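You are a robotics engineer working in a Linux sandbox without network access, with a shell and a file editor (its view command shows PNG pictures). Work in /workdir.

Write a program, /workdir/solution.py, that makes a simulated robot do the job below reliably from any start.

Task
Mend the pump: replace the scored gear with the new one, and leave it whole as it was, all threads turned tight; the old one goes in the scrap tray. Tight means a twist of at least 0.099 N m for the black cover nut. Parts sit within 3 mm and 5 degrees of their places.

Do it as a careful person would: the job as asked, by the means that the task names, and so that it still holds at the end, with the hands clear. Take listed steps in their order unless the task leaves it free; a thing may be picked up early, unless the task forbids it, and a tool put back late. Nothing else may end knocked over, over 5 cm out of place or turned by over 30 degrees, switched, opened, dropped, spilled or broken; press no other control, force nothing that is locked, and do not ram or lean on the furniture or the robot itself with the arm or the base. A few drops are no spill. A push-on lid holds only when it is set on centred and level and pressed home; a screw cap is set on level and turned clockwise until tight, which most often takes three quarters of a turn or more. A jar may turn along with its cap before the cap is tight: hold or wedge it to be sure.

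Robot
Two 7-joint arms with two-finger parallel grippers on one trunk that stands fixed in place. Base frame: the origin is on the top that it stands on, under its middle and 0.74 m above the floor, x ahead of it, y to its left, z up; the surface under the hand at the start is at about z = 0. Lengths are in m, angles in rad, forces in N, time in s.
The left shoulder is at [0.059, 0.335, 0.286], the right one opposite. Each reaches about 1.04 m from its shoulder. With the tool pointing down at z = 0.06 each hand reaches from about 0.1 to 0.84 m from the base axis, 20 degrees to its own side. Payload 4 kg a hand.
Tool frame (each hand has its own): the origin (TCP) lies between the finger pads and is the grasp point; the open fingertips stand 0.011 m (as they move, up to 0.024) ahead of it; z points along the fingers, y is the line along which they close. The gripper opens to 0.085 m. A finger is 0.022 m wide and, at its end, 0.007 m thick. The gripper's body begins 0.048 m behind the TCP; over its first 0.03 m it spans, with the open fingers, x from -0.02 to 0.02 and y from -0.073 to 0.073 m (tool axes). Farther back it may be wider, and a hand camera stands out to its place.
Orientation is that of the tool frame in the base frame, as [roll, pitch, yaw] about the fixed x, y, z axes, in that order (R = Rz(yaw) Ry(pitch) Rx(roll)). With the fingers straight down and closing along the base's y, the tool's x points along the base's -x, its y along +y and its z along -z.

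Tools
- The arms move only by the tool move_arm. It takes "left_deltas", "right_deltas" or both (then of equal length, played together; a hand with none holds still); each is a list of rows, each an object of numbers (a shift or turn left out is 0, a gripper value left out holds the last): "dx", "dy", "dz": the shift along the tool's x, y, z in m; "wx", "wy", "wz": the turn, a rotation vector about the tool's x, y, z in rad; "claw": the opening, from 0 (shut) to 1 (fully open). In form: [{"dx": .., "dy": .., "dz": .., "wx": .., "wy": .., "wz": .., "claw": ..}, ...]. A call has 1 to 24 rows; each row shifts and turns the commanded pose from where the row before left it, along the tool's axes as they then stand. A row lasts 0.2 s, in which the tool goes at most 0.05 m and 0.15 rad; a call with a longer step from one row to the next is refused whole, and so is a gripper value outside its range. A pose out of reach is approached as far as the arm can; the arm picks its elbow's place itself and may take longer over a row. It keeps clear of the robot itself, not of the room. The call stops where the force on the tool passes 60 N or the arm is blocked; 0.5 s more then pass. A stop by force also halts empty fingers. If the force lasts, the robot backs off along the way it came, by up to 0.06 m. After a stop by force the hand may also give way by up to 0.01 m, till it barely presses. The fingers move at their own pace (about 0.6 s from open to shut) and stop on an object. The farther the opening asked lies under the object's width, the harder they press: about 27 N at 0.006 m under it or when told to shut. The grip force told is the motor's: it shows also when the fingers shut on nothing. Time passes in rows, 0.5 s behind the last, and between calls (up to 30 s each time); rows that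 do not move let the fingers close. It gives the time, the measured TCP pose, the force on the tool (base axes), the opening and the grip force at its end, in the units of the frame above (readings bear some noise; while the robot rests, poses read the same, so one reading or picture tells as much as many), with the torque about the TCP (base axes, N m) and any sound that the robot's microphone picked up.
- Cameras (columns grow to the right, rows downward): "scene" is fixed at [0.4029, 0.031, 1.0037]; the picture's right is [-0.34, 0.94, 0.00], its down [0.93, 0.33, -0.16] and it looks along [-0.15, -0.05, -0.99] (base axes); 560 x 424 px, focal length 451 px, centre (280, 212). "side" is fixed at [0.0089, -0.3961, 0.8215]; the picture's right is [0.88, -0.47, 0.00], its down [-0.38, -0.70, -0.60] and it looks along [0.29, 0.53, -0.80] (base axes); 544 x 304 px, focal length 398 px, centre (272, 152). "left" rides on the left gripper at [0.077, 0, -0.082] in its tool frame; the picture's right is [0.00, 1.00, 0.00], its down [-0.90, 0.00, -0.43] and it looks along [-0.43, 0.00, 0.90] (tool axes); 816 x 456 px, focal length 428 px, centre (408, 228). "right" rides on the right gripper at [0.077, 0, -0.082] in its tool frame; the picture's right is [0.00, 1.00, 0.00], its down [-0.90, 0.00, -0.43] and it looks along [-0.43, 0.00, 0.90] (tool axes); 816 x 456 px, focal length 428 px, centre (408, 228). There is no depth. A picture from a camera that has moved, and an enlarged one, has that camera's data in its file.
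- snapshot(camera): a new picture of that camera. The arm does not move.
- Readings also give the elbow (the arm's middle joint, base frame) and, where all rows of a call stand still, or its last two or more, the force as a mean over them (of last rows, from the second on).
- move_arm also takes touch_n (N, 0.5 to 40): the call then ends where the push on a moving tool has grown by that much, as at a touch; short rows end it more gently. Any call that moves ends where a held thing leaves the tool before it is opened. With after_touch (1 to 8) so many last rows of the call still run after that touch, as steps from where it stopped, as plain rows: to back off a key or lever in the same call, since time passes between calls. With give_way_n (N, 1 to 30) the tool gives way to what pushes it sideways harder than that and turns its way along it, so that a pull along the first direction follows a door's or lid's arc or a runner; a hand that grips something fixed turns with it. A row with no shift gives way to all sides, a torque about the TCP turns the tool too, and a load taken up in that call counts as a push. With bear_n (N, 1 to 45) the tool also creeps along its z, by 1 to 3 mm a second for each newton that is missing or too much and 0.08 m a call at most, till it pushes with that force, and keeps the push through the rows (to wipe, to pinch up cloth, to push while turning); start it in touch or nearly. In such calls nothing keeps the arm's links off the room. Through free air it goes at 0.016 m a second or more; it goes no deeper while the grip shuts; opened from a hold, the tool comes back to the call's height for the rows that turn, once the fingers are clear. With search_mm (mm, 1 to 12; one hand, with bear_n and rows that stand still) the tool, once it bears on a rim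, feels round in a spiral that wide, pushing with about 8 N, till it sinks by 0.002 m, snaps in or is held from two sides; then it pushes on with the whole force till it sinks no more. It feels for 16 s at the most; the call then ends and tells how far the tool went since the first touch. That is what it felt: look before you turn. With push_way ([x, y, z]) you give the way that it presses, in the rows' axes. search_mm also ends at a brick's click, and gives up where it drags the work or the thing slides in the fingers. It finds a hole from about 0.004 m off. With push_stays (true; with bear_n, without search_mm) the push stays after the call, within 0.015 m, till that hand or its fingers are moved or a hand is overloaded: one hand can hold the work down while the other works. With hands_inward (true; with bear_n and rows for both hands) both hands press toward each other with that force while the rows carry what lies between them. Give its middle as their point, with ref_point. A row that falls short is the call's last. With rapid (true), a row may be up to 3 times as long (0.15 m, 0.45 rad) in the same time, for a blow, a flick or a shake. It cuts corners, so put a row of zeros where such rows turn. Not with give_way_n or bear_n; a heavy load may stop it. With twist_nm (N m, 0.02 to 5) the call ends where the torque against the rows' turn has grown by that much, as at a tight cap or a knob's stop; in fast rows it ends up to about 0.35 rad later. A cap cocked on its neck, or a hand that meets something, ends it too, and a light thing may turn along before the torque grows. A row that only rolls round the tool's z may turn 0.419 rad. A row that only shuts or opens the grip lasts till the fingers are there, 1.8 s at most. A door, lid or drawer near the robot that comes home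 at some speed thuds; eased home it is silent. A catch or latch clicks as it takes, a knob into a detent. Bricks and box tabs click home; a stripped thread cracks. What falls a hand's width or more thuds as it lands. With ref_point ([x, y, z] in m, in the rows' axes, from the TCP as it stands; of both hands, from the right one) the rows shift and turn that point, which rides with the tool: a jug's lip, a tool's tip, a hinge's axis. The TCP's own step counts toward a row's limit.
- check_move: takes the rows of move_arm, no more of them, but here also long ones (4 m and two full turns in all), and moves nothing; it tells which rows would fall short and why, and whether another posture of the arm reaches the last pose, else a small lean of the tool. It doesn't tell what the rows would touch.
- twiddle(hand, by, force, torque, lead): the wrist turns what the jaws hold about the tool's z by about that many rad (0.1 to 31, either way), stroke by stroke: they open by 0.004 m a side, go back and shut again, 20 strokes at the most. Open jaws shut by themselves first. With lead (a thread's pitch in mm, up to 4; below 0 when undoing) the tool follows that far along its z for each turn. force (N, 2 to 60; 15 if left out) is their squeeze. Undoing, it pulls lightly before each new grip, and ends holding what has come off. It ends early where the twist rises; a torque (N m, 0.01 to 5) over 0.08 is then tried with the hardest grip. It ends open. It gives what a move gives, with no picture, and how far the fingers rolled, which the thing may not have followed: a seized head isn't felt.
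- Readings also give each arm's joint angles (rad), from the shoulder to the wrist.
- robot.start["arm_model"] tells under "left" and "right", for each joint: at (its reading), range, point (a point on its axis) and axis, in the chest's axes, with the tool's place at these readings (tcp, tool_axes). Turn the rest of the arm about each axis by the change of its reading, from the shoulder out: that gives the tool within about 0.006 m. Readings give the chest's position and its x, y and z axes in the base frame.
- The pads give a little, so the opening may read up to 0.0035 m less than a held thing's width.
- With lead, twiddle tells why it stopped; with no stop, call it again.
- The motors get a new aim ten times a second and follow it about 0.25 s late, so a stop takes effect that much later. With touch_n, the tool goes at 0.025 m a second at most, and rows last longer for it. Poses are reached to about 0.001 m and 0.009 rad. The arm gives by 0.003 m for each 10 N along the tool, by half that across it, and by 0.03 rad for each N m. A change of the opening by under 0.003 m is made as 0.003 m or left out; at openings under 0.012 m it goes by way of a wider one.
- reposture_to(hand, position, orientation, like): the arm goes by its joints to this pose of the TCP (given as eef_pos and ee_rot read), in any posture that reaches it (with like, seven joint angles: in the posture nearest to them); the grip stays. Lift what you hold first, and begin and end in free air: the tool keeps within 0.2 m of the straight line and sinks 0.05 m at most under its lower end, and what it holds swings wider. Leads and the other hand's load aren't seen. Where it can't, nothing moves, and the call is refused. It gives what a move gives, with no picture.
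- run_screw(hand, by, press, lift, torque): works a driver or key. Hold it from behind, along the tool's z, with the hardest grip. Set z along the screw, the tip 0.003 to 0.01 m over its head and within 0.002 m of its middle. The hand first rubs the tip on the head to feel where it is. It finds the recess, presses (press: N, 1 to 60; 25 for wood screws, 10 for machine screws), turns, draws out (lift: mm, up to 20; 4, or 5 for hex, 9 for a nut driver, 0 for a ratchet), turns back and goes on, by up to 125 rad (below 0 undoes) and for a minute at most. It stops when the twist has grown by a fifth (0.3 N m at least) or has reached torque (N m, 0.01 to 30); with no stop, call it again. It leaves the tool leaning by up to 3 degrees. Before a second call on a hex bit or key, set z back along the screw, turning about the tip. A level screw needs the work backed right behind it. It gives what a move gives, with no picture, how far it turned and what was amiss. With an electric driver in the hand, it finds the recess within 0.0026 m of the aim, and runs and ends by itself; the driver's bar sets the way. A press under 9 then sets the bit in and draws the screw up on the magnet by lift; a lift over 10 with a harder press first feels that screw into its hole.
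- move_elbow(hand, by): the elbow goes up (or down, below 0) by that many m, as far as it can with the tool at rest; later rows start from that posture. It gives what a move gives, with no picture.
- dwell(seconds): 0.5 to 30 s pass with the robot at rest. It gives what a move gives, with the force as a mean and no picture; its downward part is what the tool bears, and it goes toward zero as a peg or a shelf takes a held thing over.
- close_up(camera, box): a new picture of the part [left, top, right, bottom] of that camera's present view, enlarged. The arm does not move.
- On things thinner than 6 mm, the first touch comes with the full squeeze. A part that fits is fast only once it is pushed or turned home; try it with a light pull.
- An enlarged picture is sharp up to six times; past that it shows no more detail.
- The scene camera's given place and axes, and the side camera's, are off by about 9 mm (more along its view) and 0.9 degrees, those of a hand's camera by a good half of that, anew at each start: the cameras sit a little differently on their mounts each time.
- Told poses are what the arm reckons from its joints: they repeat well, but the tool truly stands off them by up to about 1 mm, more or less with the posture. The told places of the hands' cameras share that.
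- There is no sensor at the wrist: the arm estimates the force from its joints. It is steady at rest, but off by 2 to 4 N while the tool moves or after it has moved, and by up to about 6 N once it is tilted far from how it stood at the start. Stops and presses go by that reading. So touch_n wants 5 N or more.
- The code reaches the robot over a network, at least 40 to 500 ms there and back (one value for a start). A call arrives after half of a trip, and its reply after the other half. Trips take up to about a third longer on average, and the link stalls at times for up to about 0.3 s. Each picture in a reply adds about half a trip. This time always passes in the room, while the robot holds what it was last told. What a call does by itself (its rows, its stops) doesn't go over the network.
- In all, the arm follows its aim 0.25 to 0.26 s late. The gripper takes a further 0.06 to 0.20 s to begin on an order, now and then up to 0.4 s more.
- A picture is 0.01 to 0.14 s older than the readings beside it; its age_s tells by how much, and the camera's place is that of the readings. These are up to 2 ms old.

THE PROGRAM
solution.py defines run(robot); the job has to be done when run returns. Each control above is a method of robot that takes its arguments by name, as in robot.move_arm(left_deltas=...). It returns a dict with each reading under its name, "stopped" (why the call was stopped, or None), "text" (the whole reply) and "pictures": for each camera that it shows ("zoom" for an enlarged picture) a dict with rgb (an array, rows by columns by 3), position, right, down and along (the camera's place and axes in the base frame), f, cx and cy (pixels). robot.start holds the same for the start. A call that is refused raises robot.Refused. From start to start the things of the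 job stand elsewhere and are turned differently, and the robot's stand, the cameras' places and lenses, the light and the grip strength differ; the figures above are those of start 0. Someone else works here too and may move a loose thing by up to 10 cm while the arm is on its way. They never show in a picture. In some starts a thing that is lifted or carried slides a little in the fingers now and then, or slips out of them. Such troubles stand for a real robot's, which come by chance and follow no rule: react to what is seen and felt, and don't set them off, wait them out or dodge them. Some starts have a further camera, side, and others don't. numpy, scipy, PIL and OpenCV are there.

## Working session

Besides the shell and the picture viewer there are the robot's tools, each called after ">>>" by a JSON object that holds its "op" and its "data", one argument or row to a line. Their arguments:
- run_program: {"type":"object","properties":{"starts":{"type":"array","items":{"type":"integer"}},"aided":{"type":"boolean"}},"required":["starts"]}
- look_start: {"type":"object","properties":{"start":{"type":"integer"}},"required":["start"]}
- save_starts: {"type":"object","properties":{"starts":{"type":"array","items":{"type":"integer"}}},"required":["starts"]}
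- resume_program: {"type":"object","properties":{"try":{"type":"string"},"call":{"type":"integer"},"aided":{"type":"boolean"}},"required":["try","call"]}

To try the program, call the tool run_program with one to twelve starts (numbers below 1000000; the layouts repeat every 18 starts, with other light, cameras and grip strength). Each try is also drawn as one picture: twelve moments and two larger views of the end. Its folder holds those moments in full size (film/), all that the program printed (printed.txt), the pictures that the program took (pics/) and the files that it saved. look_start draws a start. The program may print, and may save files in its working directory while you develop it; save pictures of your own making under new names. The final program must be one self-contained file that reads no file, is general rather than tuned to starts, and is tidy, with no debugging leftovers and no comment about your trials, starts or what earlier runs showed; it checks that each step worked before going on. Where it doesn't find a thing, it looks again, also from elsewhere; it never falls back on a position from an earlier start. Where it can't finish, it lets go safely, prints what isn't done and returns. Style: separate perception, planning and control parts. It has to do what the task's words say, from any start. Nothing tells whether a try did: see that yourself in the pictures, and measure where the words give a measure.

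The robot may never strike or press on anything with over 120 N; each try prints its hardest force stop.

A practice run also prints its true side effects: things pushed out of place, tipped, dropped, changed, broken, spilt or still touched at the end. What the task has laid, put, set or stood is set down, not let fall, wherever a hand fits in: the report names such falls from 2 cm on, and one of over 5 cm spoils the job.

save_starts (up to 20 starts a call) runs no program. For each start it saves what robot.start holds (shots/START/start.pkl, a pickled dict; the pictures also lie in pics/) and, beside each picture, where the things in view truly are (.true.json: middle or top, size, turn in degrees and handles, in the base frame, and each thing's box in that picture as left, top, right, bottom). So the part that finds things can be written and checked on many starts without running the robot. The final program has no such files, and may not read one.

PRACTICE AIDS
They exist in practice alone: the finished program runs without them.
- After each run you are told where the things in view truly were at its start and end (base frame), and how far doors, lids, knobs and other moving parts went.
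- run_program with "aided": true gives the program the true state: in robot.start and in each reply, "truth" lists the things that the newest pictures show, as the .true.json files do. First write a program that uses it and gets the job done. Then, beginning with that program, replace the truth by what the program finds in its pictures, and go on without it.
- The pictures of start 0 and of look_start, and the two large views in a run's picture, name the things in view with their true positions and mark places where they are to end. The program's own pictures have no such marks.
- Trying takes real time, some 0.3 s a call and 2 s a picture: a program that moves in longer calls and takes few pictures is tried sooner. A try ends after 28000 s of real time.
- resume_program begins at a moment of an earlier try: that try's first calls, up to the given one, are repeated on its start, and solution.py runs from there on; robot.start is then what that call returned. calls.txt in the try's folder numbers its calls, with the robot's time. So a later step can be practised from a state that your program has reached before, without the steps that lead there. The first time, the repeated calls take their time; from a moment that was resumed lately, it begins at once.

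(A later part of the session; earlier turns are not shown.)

View /workdir/view/z135.png

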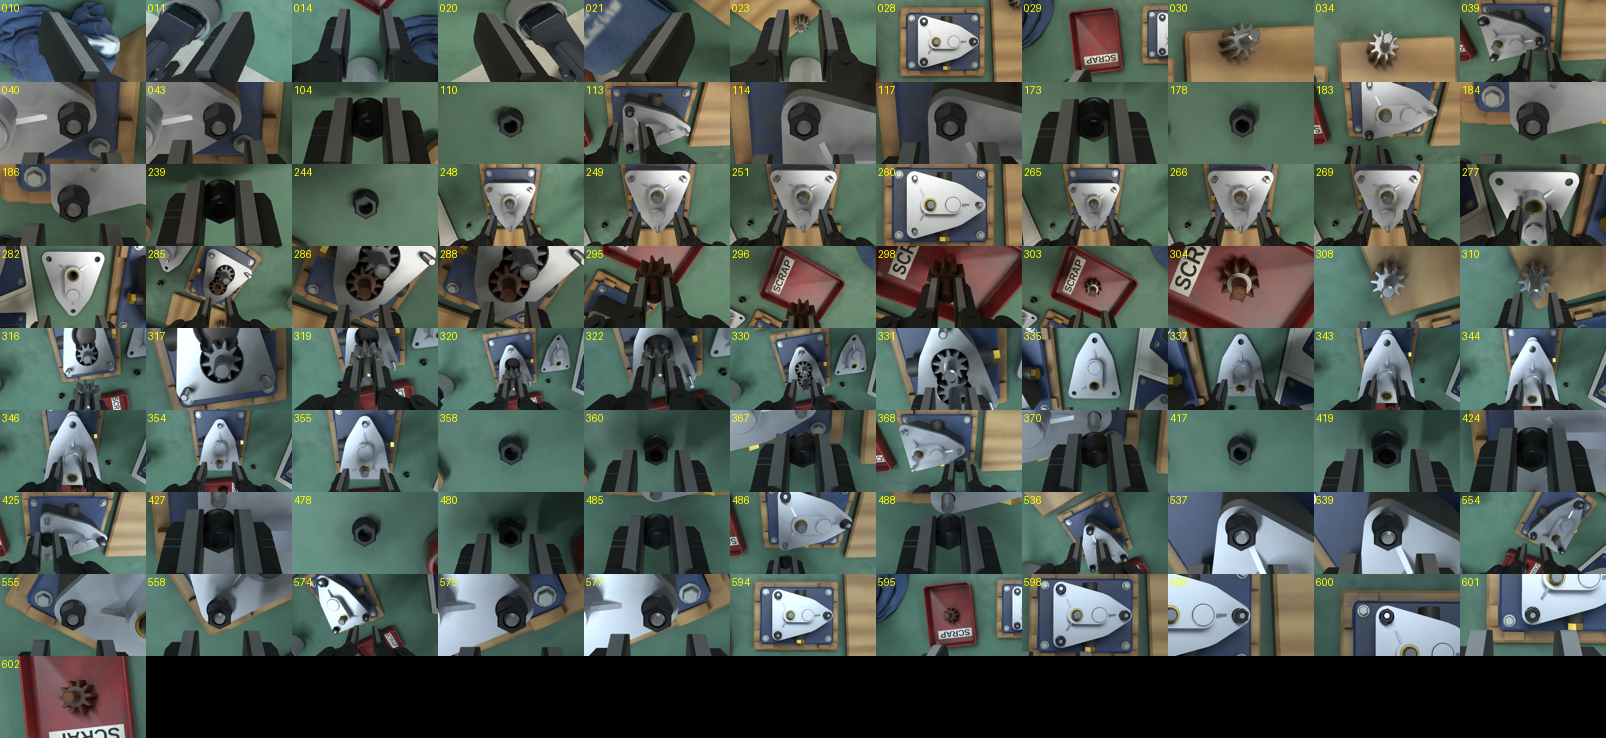

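View /workdir/view/z126.png

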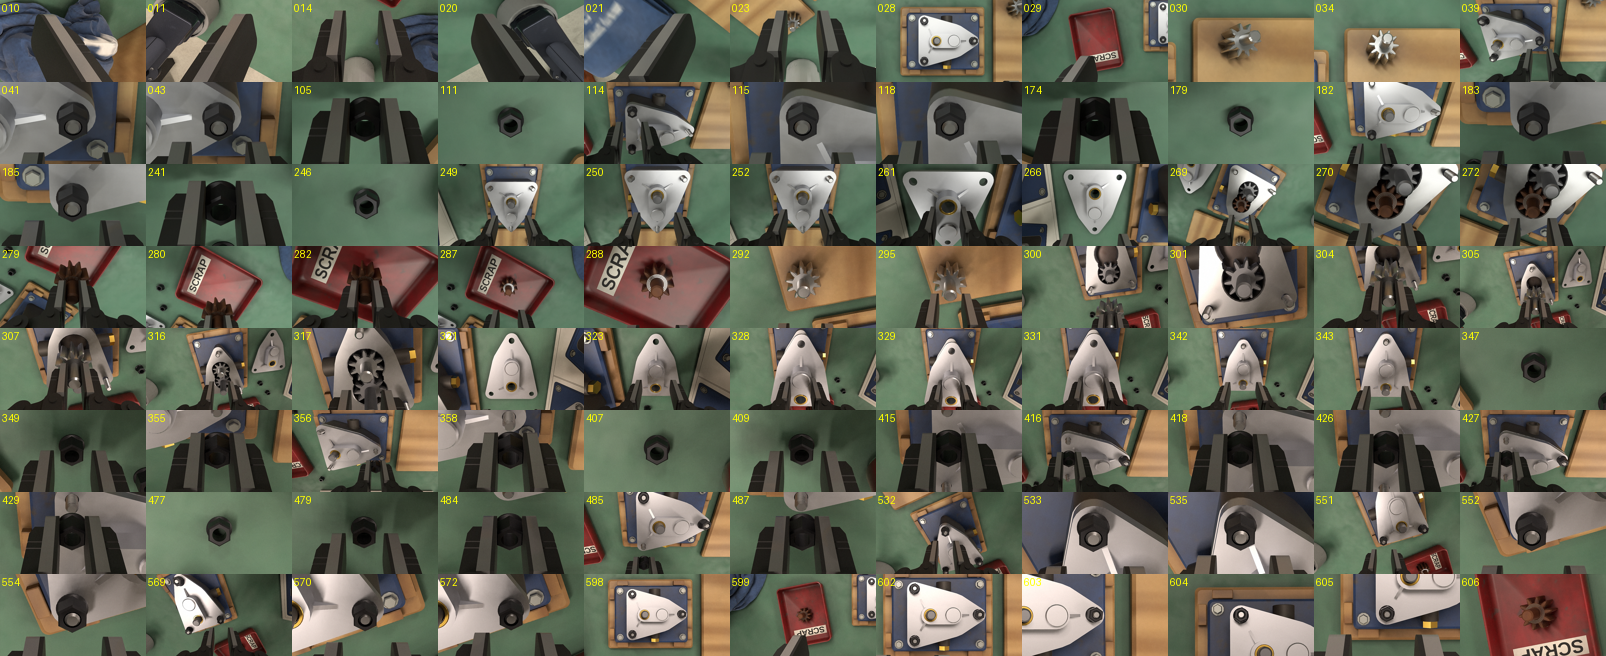

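View /workdir/view/z130.png

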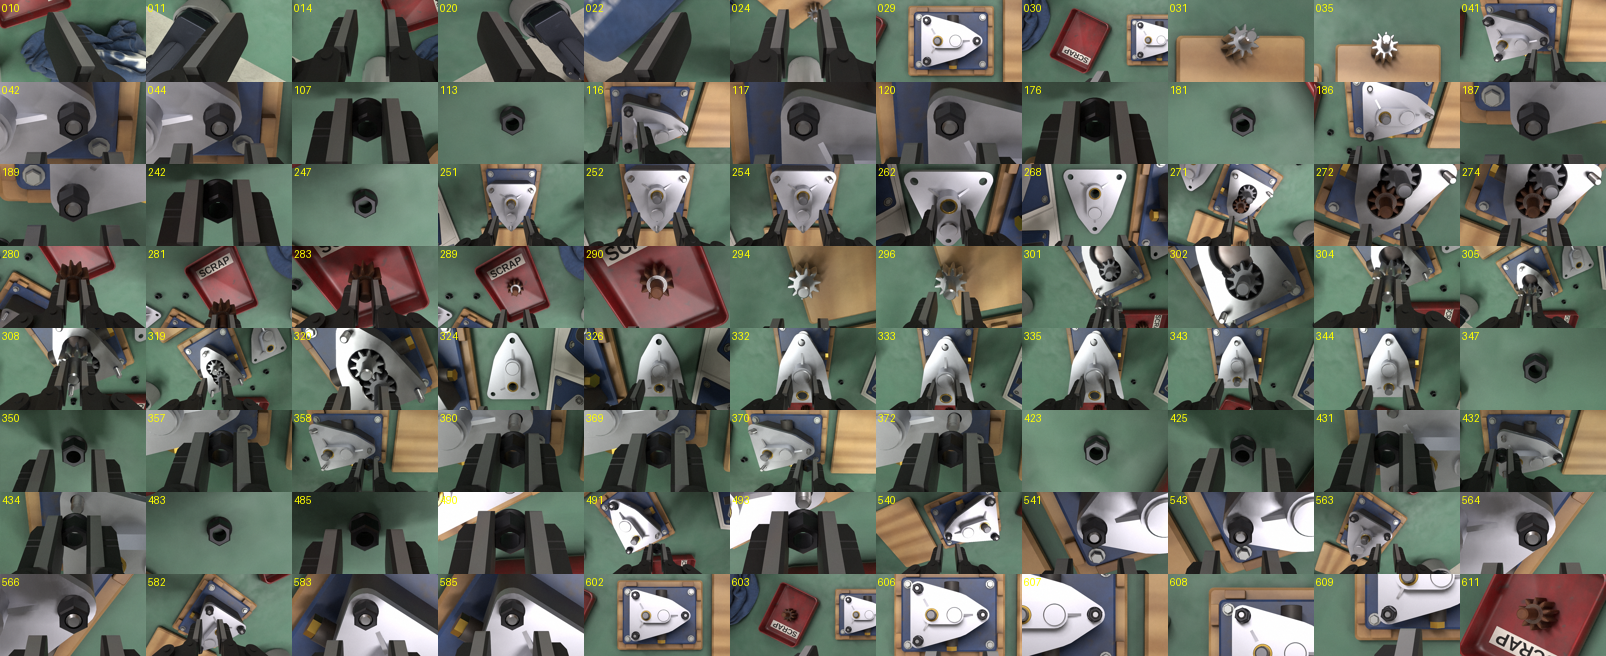

